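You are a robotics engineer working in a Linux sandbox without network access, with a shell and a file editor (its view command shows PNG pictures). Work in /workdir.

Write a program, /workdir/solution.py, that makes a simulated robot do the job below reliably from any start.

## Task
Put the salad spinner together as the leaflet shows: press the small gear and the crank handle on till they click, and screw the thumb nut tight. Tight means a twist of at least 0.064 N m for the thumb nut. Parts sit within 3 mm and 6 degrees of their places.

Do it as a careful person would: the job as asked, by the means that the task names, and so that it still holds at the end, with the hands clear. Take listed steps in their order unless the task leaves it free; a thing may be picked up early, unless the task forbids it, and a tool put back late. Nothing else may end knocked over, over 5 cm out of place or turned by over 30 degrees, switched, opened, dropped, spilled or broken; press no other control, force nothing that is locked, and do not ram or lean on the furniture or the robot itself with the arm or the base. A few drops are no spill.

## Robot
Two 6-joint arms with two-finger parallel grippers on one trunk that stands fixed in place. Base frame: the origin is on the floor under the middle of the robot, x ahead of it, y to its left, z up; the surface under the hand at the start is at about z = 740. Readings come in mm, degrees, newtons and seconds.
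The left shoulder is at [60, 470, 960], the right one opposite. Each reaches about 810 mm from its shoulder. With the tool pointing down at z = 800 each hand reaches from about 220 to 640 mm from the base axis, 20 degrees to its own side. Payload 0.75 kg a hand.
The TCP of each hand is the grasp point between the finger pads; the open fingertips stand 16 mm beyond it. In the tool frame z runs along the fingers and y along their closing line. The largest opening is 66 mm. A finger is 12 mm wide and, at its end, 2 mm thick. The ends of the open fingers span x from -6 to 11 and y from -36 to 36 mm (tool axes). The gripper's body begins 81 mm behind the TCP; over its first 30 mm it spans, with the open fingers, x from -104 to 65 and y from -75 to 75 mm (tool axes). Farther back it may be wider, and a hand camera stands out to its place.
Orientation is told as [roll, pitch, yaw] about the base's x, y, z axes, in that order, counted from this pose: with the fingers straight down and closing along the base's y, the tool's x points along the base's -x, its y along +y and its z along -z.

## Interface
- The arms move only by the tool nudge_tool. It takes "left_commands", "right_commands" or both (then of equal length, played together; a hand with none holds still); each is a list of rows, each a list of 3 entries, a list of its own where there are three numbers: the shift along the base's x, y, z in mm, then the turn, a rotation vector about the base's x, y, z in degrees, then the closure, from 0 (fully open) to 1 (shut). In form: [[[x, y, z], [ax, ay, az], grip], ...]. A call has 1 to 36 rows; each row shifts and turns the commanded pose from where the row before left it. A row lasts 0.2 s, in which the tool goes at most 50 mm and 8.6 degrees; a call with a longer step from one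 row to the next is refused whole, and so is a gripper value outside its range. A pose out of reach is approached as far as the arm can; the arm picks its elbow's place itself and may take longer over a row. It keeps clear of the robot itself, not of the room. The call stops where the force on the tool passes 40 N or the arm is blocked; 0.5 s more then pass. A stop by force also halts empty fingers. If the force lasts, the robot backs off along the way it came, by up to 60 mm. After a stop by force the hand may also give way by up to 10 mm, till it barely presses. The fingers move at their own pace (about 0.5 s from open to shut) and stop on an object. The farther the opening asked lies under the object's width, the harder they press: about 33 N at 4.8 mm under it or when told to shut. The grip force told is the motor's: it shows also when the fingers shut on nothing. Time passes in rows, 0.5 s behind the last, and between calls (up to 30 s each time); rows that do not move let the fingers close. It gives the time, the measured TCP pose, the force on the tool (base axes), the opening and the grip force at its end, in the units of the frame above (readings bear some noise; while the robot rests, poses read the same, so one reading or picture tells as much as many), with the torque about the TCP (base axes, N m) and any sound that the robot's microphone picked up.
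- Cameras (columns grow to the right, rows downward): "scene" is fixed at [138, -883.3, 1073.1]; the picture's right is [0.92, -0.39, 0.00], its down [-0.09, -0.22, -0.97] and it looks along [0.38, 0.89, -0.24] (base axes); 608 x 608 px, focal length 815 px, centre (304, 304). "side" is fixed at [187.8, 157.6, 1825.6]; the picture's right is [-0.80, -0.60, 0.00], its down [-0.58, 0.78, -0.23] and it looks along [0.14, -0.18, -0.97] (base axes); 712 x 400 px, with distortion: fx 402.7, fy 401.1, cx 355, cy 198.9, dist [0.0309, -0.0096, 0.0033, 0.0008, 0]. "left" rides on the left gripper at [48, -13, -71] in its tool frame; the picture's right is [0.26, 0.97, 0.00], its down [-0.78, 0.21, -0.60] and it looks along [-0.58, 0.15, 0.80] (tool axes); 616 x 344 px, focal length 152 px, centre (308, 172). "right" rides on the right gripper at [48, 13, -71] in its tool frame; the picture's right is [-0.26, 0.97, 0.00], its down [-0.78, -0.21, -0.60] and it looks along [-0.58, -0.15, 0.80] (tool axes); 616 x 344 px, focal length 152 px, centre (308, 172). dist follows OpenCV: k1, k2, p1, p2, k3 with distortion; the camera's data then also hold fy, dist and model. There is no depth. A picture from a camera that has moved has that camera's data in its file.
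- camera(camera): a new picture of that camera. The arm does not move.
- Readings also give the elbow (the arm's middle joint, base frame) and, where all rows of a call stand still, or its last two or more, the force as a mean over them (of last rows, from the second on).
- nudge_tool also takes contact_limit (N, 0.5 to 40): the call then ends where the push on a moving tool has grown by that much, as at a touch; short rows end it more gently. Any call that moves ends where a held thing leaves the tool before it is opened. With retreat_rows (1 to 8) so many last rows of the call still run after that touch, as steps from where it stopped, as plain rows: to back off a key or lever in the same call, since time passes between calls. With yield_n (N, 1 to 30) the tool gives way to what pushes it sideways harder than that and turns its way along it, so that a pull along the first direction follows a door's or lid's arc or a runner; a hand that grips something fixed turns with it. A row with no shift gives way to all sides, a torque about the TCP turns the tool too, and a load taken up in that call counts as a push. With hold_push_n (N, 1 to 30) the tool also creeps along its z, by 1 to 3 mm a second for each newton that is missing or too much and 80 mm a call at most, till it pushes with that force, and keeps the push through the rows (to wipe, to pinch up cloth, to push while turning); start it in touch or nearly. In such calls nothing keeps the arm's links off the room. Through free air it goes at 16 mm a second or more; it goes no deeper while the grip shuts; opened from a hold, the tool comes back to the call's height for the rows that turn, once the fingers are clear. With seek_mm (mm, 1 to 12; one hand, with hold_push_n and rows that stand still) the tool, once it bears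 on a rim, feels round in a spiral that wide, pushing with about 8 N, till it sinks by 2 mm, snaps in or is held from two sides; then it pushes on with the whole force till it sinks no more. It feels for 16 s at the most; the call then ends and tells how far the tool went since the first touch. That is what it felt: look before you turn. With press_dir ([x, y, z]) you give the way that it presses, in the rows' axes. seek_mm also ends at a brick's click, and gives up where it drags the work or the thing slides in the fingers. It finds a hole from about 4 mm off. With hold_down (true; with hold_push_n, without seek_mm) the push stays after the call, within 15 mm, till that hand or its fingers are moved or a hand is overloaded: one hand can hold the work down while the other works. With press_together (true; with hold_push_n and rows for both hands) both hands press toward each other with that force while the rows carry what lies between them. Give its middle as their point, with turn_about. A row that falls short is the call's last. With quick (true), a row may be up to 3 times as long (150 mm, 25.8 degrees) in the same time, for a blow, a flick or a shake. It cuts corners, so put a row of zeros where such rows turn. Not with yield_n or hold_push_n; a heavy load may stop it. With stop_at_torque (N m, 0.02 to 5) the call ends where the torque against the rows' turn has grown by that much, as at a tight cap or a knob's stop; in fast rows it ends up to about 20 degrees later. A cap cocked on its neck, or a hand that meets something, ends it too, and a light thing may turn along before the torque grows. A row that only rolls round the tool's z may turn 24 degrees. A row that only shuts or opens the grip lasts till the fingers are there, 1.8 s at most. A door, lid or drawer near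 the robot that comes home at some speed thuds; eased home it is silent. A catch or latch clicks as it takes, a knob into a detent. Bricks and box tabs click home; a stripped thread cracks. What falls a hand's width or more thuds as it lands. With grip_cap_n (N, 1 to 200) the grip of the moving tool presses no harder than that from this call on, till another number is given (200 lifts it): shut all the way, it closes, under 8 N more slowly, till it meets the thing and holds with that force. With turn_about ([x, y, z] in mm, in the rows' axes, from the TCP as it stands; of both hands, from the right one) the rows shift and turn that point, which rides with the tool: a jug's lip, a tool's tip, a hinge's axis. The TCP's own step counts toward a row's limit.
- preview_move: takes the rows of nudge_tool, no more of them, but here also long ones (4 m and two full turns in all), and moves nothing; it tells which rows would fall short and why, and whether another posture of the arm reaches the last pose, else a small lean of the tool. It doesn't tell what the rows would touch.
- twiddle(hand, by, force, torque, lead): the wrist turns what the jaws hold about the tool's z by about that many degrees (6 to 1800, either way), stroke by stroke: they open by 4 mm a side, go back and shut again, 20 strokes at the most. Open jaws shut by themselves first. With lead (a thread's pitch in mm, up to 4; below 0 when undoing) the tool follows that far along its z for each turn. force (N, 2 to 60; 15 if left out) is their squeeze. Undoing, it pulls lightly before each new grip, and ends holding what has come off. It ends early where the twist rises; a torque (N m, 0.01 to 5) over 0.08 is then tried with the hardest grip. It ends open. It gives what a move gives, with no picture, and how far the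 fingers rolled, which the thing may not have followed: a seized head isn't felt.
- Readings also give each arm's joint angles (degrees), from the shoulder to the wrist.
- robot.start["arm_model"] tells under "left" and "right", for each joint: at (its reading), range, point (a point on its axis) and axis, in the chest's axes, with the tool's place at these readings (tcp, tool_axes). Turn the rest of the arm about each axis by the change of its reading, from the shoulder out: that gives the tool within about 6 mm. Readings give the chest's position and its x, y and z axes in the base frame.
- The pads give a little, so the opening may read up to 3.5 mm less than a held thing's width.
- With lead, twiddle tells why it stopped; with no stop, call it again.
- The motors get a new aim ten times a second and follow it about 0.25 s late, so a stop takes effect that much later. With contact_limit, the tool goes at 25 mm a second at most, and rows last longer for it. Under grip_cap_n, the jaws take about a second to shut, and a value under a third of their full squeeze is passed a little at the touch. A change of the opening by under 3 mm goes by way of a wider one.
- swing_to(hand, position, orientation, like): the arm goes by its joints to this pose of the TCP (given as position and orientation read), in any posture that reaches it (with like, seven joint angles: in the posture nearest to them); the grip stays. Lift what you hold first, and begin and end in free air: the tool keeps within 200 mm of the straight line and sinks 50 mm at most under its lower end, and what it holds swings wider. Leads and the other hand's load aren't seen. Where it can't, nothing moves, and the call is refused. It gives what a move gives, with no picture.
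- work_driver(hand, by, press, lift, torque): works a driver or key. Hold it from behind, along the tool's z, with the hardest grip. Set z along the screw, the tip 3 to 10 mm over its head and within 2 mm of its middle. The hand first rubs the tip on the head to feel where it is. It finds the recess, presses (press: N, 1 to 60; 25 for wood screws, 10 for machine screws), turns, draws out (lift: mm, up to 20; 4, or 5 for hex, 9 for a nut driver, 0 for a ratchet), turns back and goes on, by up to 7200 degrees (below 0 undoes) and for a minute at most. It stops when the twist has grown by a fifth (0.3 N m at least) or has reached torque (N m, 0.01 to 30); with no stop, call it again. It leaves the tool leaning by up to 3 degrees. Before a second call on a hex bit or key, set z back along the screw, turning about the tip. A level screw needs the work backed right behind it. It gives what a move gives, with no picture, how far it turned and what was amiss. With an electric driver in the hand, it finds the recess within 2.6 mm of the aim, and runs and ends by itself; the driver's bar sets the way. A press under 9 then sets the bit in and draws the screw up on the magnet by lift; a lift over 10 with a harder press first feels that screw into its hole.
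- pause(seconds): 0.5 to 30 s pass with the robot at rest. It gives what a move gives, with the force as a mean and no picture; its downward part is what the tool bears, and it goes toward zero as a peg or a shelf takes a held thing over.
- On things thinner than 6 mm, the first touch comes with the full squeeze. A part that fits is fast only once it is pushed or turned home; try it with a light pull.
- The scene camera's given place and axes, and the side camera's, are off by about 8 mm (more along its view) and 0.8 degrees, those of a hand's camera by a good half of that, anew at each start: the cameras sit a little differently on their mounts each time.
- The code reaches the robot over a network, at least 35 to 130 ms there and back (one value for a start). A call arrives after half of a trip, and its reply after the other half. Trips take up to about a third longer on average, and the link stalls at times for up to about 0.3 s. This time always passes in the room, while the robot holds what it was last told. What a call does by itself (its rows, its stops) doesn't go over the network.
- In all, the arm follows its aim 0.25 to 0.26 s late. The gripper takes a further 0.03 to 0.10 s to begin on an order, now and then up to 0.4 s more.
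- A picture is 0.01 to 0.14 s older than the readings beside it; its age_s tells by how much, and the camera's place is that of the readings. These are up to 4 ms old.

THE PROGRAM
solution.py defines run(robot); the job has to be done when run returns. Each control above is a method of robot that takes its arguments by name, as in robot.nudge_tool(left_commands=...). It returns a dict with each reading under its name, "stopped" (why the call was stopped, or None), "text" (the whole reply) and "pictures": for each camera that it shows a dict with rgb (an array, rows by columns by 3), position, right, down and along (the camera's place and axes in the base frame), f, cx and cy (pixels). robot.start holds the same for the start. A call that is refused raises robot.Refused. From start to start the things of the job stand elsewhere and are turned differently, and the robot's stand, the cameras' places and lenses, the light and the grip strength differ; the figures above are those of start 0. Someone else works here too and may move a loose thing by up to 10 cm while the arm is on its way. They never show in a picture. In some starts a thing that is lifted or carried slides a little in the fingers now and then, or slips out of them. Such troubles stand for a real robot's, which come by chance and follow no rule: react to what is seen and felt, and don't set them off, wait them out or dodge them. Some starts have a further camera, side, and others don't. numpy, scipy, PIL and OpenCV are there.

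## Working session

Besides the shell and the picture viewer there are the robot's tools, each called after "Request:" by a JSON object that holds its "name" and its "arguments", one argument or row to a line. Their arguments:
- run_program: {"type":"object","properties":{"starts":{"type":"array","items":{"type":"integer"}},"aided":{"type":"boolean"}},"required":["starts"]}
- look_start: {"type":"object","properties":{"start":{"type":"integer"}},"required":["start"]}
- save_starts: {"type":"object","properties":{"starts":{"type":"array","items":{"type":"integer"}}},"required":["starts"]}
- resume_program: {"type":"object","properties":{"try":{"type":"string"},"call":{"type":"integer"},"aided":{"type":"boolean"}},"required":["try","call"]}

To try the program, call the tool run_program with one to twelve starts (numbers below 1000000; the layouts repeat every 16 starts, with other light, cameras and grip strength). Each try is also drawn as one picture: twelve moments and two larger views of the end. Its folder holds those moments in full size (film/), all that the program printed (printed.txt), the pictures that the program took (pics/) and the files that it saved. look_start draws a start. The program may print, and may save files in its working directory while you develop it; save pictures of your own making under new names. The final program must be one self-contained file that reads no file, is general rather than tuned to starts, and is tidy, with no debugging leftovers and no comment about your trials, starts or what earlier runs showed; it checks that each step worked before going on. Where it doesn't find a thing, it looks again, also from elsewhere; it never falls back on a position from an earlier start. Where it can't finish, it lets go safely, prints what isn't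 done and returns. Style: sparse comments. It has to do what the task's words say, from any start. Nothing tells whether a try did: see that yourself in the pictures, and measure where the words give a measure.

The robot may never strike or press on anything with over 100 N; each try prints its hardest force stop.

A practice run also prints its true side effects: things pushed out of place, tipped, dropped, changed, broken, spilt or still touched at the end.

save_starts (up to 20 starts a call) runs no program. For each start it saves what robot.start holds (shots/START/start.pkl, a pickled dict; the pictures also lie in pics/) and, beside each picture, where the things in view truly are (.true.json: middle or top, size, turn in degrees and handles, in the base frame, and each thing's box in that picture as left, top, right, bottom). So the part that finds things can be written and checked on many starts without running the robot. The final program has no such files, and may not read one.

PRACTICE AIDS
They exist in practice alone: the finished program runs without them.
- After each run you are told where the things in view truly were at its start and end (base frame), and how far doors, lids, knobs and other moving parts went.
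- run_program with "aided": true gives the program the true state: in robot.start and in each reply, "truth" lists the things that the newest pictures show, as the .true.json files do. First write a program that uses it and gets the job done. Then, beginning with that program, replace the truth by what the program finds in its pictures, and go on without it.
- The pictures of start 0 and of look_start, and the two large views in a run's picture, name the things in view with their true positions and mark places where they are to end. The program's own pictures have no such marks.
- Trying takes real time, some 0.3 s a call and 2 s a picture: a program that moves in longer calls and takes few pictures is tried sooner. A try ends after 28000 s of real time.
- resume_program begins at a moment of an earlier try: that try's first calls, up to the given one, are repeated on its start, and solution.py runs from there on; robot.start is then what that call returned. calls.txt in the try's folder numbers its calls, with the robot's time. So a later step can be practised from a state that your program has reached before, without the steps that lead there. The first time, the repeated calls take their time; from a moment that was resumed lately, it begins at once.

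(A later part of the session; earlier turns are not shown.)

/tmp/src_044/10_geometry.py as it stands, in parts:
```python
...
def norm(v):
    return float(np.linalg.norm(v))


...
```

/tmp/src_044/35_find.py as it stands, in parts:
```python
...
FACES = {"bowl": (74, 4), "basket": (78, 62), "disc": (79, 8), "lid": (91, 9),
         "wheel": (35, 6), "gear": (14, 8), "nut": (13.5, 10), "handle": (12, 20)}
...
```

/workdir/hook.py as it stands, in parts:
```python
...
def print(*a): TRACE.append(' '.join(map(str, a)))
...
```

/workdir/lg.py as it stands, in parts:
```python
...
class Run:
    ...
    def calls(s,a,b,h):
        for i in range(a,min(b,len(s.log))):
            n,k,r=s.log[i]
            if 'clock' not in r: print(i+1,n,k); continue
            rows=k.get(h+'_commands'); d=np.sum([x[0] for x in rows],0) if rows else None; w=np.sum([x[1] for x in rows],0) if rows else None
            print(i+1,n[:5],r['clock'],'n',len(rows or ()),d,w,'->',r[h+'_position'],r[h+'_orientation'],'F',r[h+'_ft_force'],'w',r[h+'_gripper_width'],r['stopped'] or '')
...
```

```bash
cd /workdir; grep -n -B8 -A6 'right arm was stopped' runs/045_start85/trace.txt | cut -c1-220; echo; grep -B8 -A8 'nut is not on' runs/045_start83/trace.txt | cut -c1-220; echo; grep -B12 -A12 'nut could not' runs/045_start87/trace.txt | cut -c1-220
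```

```text
59- 252 measure: gap 6.7 off 0.4,0.6 held 2.4,-0.1,19.7 s0.78 w30.7 (401.4,7.4,845.7 y34 t2.3) T(388,10 z846 y94 t6) F-1 on (401.3,6.6,818.2 y-125 t0.5 s1.00/92)
60-   [253] heard: snap
61- 255 push: 16 (403.1,9.4,838.8 y34 t0.7) T(389,11 z841 y95 t1) F2
62- 260 seated: True (402.5,8.4,838.1 y6 t0.0 s0.88/66) rel 1.4,1.7,-1.1 T(389,11 z841 y95 t0)
63-== 6 at call 260 clock 290.8 pics 53 cpu 38 wall 548
64- 262 inspect: lid (401.2,7.5,818.7 y-126 t0.2 s0.84/192) T(389,11 z820 y-126 t0)
65- 271 pick: wheel (384.5,-358.7,743.3 y-7 t0.2 s0.66/220) r lean0 q6 -151 str344 w21.0 held 3.0,-0.0,25.6 T(385,-357 z770 y-7 t0)
66-   [273] stopped in row 1 (right hand): the held thing left the tool; the commanded pose is now the measured one
67:Trouble: the right arm was stopped on its way.
68- 275 inspect: lid (401.1,8.6,819.2 y-125 t0.2 s0.85/216) T(389,11 z820 y-126 t0)
69-Trouble: the wheel is nowhere to be seen.
70- 310 inspect: lid (402.1,8.8,818.9 y-125 t0.3 s0.83/186) T(389,11 z820 y-126 t0)
71-Trouble: the wheel is nowhere to be seen.
72- 344 inspect: lid (401.9,9.5,818.7 y-125 t0.2 s0.83/183) T(389,11 z820 y-126 t0)
73-Trouble: the wheel is nowhere to be seen.

 325 roll: 300 tcp 384.0,-11.1,884.8 q6 150 T0.03 F-0 w26.2 T(384,-10 z869 y-23 t0) T(415,30 z820 y-128 t0)
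 330 roll: 300 tcp 383.8,-11.4,886.0 q6 149 T0.03 F-0 w26.1 T(384,-10 z869 y39 t0) T(416,29 z821 y-129 t0)
 335 roll: 300 tcp 382.1,-10.0,887.2 q6 149 T0.02 F0 w26.3 T(382,-10 z868 y100 t0) T(414,29 z820 y-130 t1)
 340 roll: 299 tcp 382.9,-12.3,884.0 q6 149 T0.01 F0 w26.3 T(383,-11 z867 y163 t0) T(414,29 z820 y-128 t0)
 345 roll: 300 tcp 383.2,-12.4,884.3 q6 150 T0.02 F0 w26.3 T(383,-11 z865 y-136 t0) T(415,29 z820 y-128 t0)
 350 roll: 300 tcp 382.7,-11.3,884.4 q6 149 T0.01 F0 w26.1 T(383,-11 z864 y-76 t0) T(414,29 z820 y-128 t0)
   [355] stopped in row 6 (right hand): the torque grew by the amount asked; the commanded pose is now the measured one
 355 roll: 300 tcp 386.5,-13.4,887.8 q6 -74 T0.03 F1 w20.8 T(379,-4 z863 y-157 t0) T(415,33 z820 y-134 t0)
Trouble: the nut is not on the stud.
 363 inspect: wheel (377.5,-2.1,840.1 y-141 t0.1 s0.72/142) T(370,-8 z841 y-142 t0)
 363 find_nut: (376.4,-4.1,865.6 y0 t0.0 s0.96/45) T(378,-2 z863 y-159 t0)
   [370] stopped in row 3 (right hand): the torque grew by the amount asked; the commanded pose is now the measured one
 370 roll: 299 tcp 375.2,-3.6,885.3 q6 -139 T-0.05 F0 w26.5 T(378,-2 z864 y-158 t0) T(414,34 z819 y-135 t0)
 373 find_nut: (379.1,-2.9,862.4 y0 t0.0 s0.75/52) T(378,-2 z863 y-158 t0)
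 378 roll: 2 tcp 381.7,-1.3,884.3 q6 -138 T0.08 F5 w26.0 T(378,-1 z863 y-158 t0) T(415,35 z820 y-135 t0)
 379 roll: 2 tcp 381.7,-1.2,884.4 q6 -135 T0.11 F7 w26.0 T(378,-1 z863 y-158 t0) T(415,34 z820 y-136 t0)
 380 roll: 2 tcp 381.7,-1.2,884.2 q6 -133 T0.11 F6 w26.0 T(378,-1 z863 y-160 t0) T(415,34 z820 y-136 t0)

 21 survey: bowl(2.3,-2.5,1.5) basket(4.1,-1.4,0.5) disc(2.8,-2.6,-0.1) lid(-3.4,-1.7,0.8) wheel(-2.0,-2.6,-2.0) gear(3.4,0.8,2.3) nut(-2.2,-1.5,-1.8) handle(-2.0,-2.1,-1.6) front 309 
    l[-0.0,0.1,-0.2,0.6,-0.8,-2.6] lens 3.1,1.5,3.3 0.0,0.1,0.1 r[-0.0,0.3,-0.4,-0.7,1.2,2.8] lens -2.7,-3.2,7.6 0.3,-0.2,0.5
== 0 at call 21 clock 39.9 pics 10 cpu 26 wall 125
 25 inspect: bowl (522.7,129.9,741.5 y-0 t0.2 s1.00/245) T(519,131 z740 y-84 t0)
 25 choose_spot: 380.0,92.0,740.0
Trouble: the nut could not be gripped.
 46 inspect: bowl (522.3,130.0,741.6 y-0 t0.1 s1.00/244) T(519,131 z740 y-84 t0)
 46 choose_spot: 380.0,92.0,740.0
Trouble: the nut could not be gripped.
 67 inspect: bowl (522.8,129.1,741.9 y-0 t0.3 s1.00/242) T(519,131 z740 y-84 t0)
 67 choose_spot: 380.0,92.0,740.0
 82 pick: nut (343.5,-79.7,743.8 y0 t0.0 s0.77/49) r lean0 q6 57 str486 w25.9 held 1.9,0.0,20.0 T(347,-79 z770 y164 t1)
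 82 free_place: 344.0,-336.0,740.0
 94 push: 0.0 (344.3,-335.6,737.0 y31 t0.1) T(345,-335 z740 y-165 t1) F-1
 100 inspect: bowl (522.7,129.8,741.8 y-0 t0.4 s0.99/244) T(519,131 z740 y-84 t0)
 112 lower: BLOCKED -0.4,-1.0,2.7
 116 inspect: bowl (376.7,88.3,741.5 y-0 t0.4 s0.99/242) T(374,88 z740 y-87 t0)
== 1 at call 116 clock 233.5 pics 32 cpu 33 wall 353
 118 inspect: bowl (376.3,88.5,741.7 y-0 t0.6 s1.00/250) T(374,88 z740 y-87 t0)
 128 pick: basket (431.3,491.2,743.3 y0 t0.2 s0.92/146) l lean0 q6 -2 str376 w23.8 held 1.5,0.0,30.5 T(428,492 z768 y-93 t0)
 131 measure: gap 101.7 off 1.7,3.6 held 0.9,0.3,30.6 s0.33 w23.8 (378.1,92.2,852.7 y-53 t0.7) T(375,93 z853 y-146 t1) F-2
```

View /workdir/runs/045_start85/film.png

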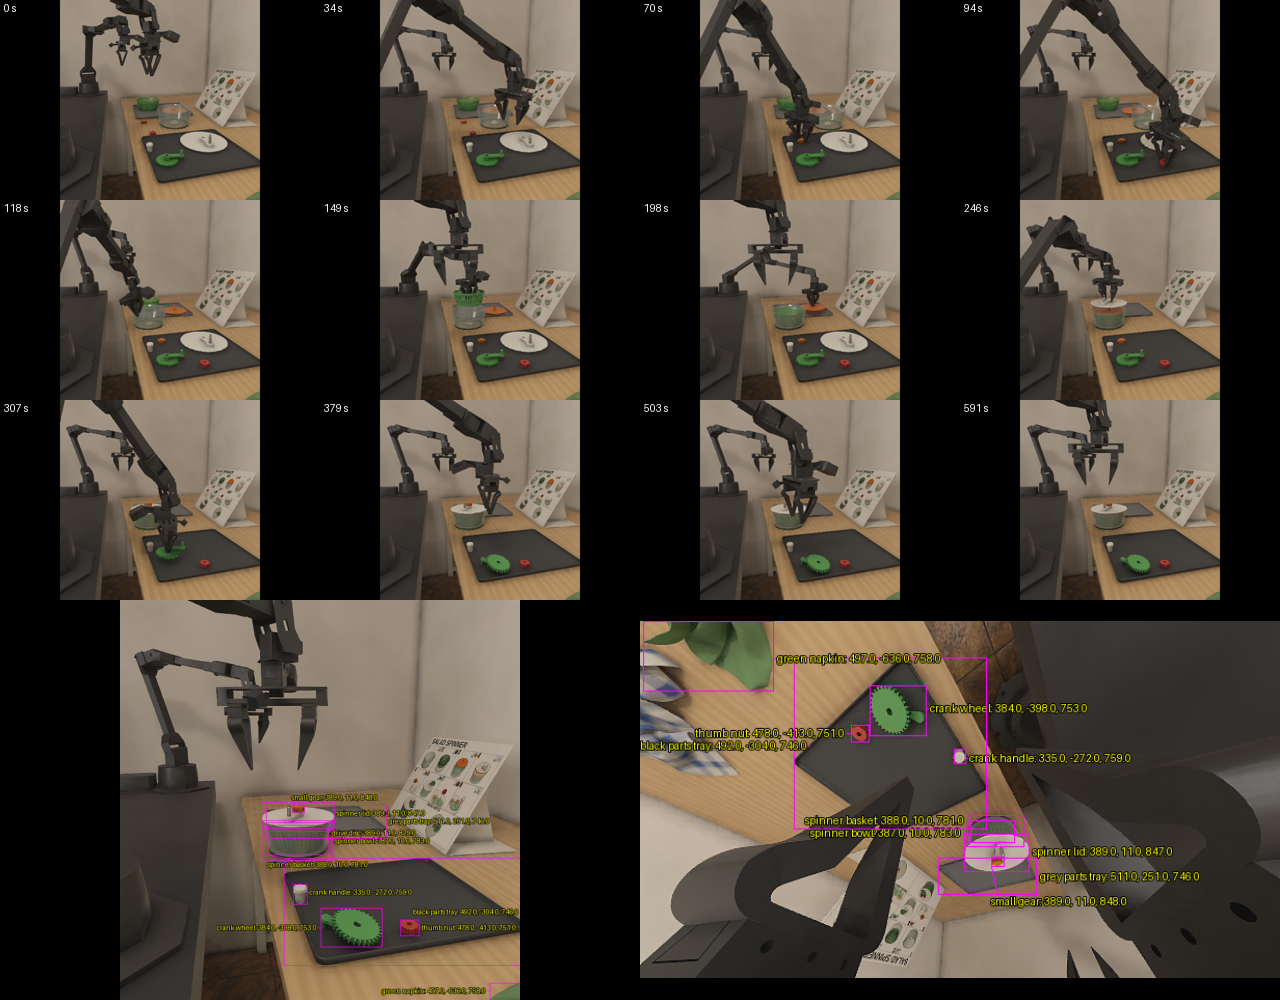

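```bash
cd /workdir; cat > t57.py <<'E'
from lg import *
import os
for d in sorted(glob.glob('runs/0[34]*')):
    try: r=Run(os.path.basename(d))
    except Exception: continue
    for i,(n,k,rep) in enumerate(r.log):
        if 'left the tool' in str(rep.get('stopped')):
            side='left' if 'left hand' in rep['stopped'] else 'right'
            def T(j,name=None):
                for m in range(j,len(r.log)):
                    t={x['name'].split()[-1]:x for x in r.log[m][2].get('truth',[])}
                    if name in t: return m,t[name]
            w=r.log[i-1][2].get(side+'_gripper_width') or r.log[i-2][2].get(side+'_gripper_width')
            pre=next(r.log[j][2] for j in range(i-1,0,-1) if 'clock' in r.log[j][2])
            tt={x['name'].split()[-1]:x for x in pre.get('truth',[])}
            name=min([n for n in tt if n in FACES],key=lambda n:np.linalg.norm(np.array(tt[n]['centre'])-pre[side+'_position']))
            rows=k.get(side+'_commands')
            a=T(i,name); b=T(i+3,name)
            f=lambda t:'%s z%s t%s'%(t['centre'][:2],t['foot_top_z'][0],t['tilt'])
            print(d[5:],i+1,name,rep['stopped'][:12],'of',len(rows),'row0',np.round(rows[0][0]),'| before',f(tt[name]),'tcp',pre[side+'_position'][2],'->',rep[side+'_position'][2],'| after',f(a[1]),'|',f(b[1]) if b else None)
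E
python3 t57.py
```

```text
033_start24 85 basket stopped in r of 14 row0 [ -4. -24. -11.] | before [432.0, 329.0] z744.0 t0 tcp 889.6 -> 891.7 | after [432.0, 329.0] z744.0 t0 | [432.0, 329.0] z744.0 t0
033_start26 182 lid stopped in r of 5 row0 [ 0. -2. 22.] | before [554.0, -207.0] z744.0 t0 tcp 794.9 -> 830.5 | after [554.0, -207.0] z744.0 t0 | [554.0, -207.0] z744.0 t0
034_start35 84 basket stopped in r of 17 row0 [ -3. -24.  -9.] | before [427.0, 445.0] z856.0 t0 tcp 885.9 -> 883.4 | after [420.0, 310.0] z741.0 t4 | [420.0, 310.0] z741.0 t4
034_start36 241 wheel stopped in r of 6 row0 [-0. -0. 23.] | before [373.0, -429.0] z768.0 t0 tcp 794.5 -> 905.4 | after [392.0, -458.0] z744.0 t0 | [392.0, -458.0] z744.0 t0
034_start38 91 basket stopped in r of 15 row0 [ -5. -25. -12.] | before [482.0, 384.0] z843.0 t0 tcp 886.9 -> 886.9 | after [472.0, 381.0] z744.0 t0 | [472.0, 381.0] z744.0 t0
036_start44 228 lid stopped in r of 2 row0 [-2. -4.  0.] | before [349.0, -84.0] z819.0 t1 tcp 871.2 -> 873.5 | after [351.0, -84.0] z820.0 t0 | [351.0, -84.0] z820.0 t0
044_start66 107 basket stopped in r of 16 row0 [ -8. -24.  -3.] | before [423.0, 420.0] z837.0 t1 tcp 887.9 -> 889.7 | after [426.0, 424.0] z744.0 t0 | [426.0, 424.0] z744.0 t0
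044_start68 37 gear stopped in r of 14 row0 [ 12. -25.  -4.] | before [310.0, -166.0] z860.0 t0 tcp 879.4 -> 872.4 | after [449.0, -351.0] z744.0 t1 | [448.0, -351.0] z744.0 t0
044_start72 161 lid stopped in r of 12 row0 [-12.  19.  -4.] | before [537.0, -231.0] z744.0 t0 tcp 905.4 -> 906.1 | after [537.0, -231.0] z744.0 t0 | [537.0, -231.0] z744.0 t0
045_start76 116 disc stopped in r of 13 row0 [-18. -18.  -4.] | before [572.0, 224.0] z744.0 t0 tcp 885.5 -> 886.9 | after [572.0, 224.0] z744.0 t0 | [572.0, 224.0] z744.0 t0
045_start78 234 wheel stopped in r of 6 row0 [-1.  0. 23.] | before [448.0, -324.0] z770.0 t0 tcp 797.0 -> 912.4 | after [453.0, -294.0] z744.0 t0 | [453.0, -294.0] z744.0 t0
045_start83 157 lid stopped in r of 5 row0 [ 1. -2. 22.] | before [553.0, -156.0] z744.0 t0 tcp 797.1 -> 825.4 | after [552.0, -156.0] z744.0 t0 | [552.0, -156.0] z744.0 t0
045_start85 149 disc stopped in r of 11 row0 [-20. -18.  -4.] | before [577.0, 193.0] z744.0 t0 tcp 884.4 -> 887.6 | after [577.0, 193.0] z744.0 t0 | [577.0, 193.0] z744.0 t0
045_start85 273 wheel stopped in r of 24 row0 [-1. 13. -8.] | before [364.0, -392.0] z712.0 t144 tcp 928.8 -> 929.7 | after [384.0, -399.0] z719.0 t164 | [384.0, -398.0] z722.0 t165
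045_start86 110 basket stopped in r of 15 row0 [ -5. -25. -12.] | before [480.0, 381.0] z744.0 t0 tcp 889.8 -> 891.3 | after [480.0, 381.0] z744.0 t0 | [480.0, 381.0] z744.0 t0
045_start86 200 lid stopped in r of 5 row0 [-6. -2. 18.] | before [618.0, -191.0] z769.0 t1 tcp 798.1 -> 914.5 | after [626.0, -191.0] z743.0 t1 | [626.0, -191.0] z743.0 t1
```

```bash
cd /workdir; cat > t51.py <<'E'
from lg import *
r=Run('045_start87')
r.calls(25,48,'right')
for f in r.fits:
    if f['name']=='nut' and 26<r.d['views'][f['view']]['call']<84: print(r.d['views'][f['view']]['call'],f['result'][0],round(f['result'][2],2))
E
python3 t51.py; sed -n '/def pick/,/def carry/p' src/50_job.py
```

```text
26 nudge 57.0 n 0 None None -> [302.3, -341.0, 1022.8] [-0.3, -3.6, 78.3] F [4.6, 1.6, 1.6] w 65.8 
27 nudge 59.9 n 0 None None -> [301.8, -341.3, 1022.5] [-0.2, -3.6, 78.3] F [3.8, 1.0, 1.2] w 65.8 
28 nudge 64.0 n 17 [  46.05  265.84 -157.57] [ -2.08   4.13 -81.67] -> [343.9, -81.1, 861.8] [-0.4, 0.0, -3.2] F [-5.0, -6.5, 0.4] w 65.8 
29 nudge 64.9 n 2 [  1.22  -1.58 -60.86] [ 1.44  0.14 -0.72] -> [347.3, -79.7, 805.4] [1.1, -0.2, -3.8] F [0.6, 1.7, 2.3] w 65.8 
30 camera {'camera': 'right'}
31 nudge 71.4 n 28 [-6.28  9.83 15.59] [ -0.11  -6.57 180.55] -> [338.8, -70.8, 816.3] [0.5, -0.7, 176.3] F [-0.7, 0.6, 1.5] w 65.8 
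32 camera {'camera': 'right'}
33 nudge 78.1 n 28 [ 9.57 -6.71 -9.99] [   1.99    2.3  -180.35] -> [348.5, -75.5, 807.6] [1.2, 0.0, -3.4] F [-1.3, -1.1, 2.1] w 65.8 
34 camera {'camera': 'right'}
35 nudge 84.5 n 28 [-10.12   1.12  -1.15] [ -1.94  -5.8  180.45] -> [339.8, -78.1, 799.6] [-0.5, -0.3, 176.3] F [2.3, 3.6, -1.8] w 65.8 
36 camera {'camera': 'right'}
37 nudge 91.1 n 28 [10.38  3.73 10.27] [   2.97    5.18 -180.39] -> [346.9, -72.5, 813.4] [0.4, 0.0, -3.1] F [-1.8, -2.6, 0.9] w 65.8 
38 camera {'camera': 'right'}
39 nudge 97.5 n 28 [-11.14  -3.96 -10.09] [ -0.9   -4.56 180.12] -> [335.7, -78.1, 796.5] [-0.2, -0.2, 176.1] F [4.7, 7.0, -2.1] w 65.8 
40 camera {'camera': 'right'}
41 nudge 98.7 n 2 [0. 0. 0.] [0. 0. 0.] -> [335.6, -78.2, 796.6] [-0.2, -0.2, 176.1] F [5.0, 6.1, -3.1] w 65.8 
42 nudge 101.0 n 8 [ 2.08  1.08 75.27] [ 0.34 -0.25  0.03] -> [336.0, -77.8, 866.3] [0.0, -0.3, 176.4] F [-0.1, -0.4, -4.0] w 65.8 
43 nudge 101.8 n 1 [-0.37 -0.58 32.03] [0.   0.   0.04] -> [336.7, -76.8, 898.7] [-0.1, -0.3, 176.4] F [0.4, 0.5, -3.7] w 65.8 
44 nudge 105.0 n 13 [ -39.4  -182.23   94.87] [  0.96   1.63 -97.  ] -> [301.9, -253.4, 1007.1] [-0.9, -0.1, 79.9] F [4.0, 4.5, 1.0] w 65.8 
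45 nudge 108.0 n 0 None None -> [301.3, -254.4, 1006.7] [-0.8, 0.0, 79.7] F [3.7, 4.6, 0.7] w 65.8 
46 camera {'camera': 'left'}
47 nudge 109.4 n 0 None None -> [301.2, -254.5, 1006.6] [-0.8, 0.0, 79.7] F [4.0, 3.3, 0.7] w 65.8 
48 nudge 112.6 n 0 None None -> [300.9, -254.9, 1006.5] [-0.8, 0.1, 79.7] F [2.7, 3.6, -0.2] w 65.8 
30 [342.87 -79.19 743.53] 0.77
32 [343.97 -79.5  744.13] 0.7
32 [343.98 -79.51 744.14] 0.7
32 [343.92 -79.48 744.02] 0.71
34 [342.71 -79.42 744.25] 0.81
36 [344.25 -79.4  744.06] 0.75
38 [342.52 -79.12 744.62] 0.74
40 [344.1  -79.1  744.02] 0.88
51 [342.54 -79.24 743.92] 0.75
53 [343.85 -79.11 744.11] 0.76
55 [342.61 -79.34 744.05] 0.83
57 [343.75 -79.22 743.86] 0.83
59 [342.98 -79.97 743.82] 0.82
61 [344.53 -79.42 744.29] 0.85
72 [342.35 -79.24 744.95] 0.69
72 [342.37 -79.21 744.9 ] 0.66
72 [342.42 -79.26 744.41] 0.71
74 [344.09 -79.13 744.12] 0.78
76 [343.53 -79.7  743.85] 0.77
    def pick(self, arm, name, lean):
        for _ in range(6):
            _, p, R = self.plan_grasp(arm, name, lean)
            if p is None:
                raise Failed(f"the {name} is out of the {arm.side} arm's reach")
            old = flat(self.parts[name].p, footing(self.parts[name]))
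            arm.closure = 0.0
            arm.travel(arm.drawn_in(flat(p, max(p[2] + 42, old[2] + HEIGHTS[name] + 28)), R), R,
                       self.ceiling + 10 if norm(flat(arm.pose[0] - p)) > 25 else 0.0, 40.0)
            pose = detect(arm.look(), name, old[2], old, 120, known=self.parts[name].R)
            if pose is None:
                self.search(name)
                self.take(arm.side)
                continue
            self.parts[name] = pose
            error = footing(pose) - self.table.height(pose.p)
            if name in SMALL and abs(error) < 5:
                pose.p[2] -= error / 2
            _, q, Q = self.plan_grasp(arm, name, lean)
            if q is None or norm(q - p) > 20 or norm(rotvec(Q @ R.T)) > 25:
                continue
            arm.closure = 1 - (WIDTHS[name] + 18) / OPEN
            arm.move(q + 24 * UP, Q)
            if arm.lower(q, Q) or arm.pose[0][2] < q[2] + (3 if name in ("gear", "nut") else 5):
                arm.grip(0)
                if abs(arm.width - WIDTHS[name]) < 2.5:
                    p, R = arm.pose
                    arm.holds, arm.held = name, Pose(R.T @ (pose.p - p) * [1, 0, 1], R.T @ pose.R)
                    return arm.rise(25, 8.0)
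                arm.grip(WIDTHS[name] + 18)
            arm.rise(45)
        raise Failed(f"the {name} could not be gripped")

    def carry(self, arm, p, Q):
```

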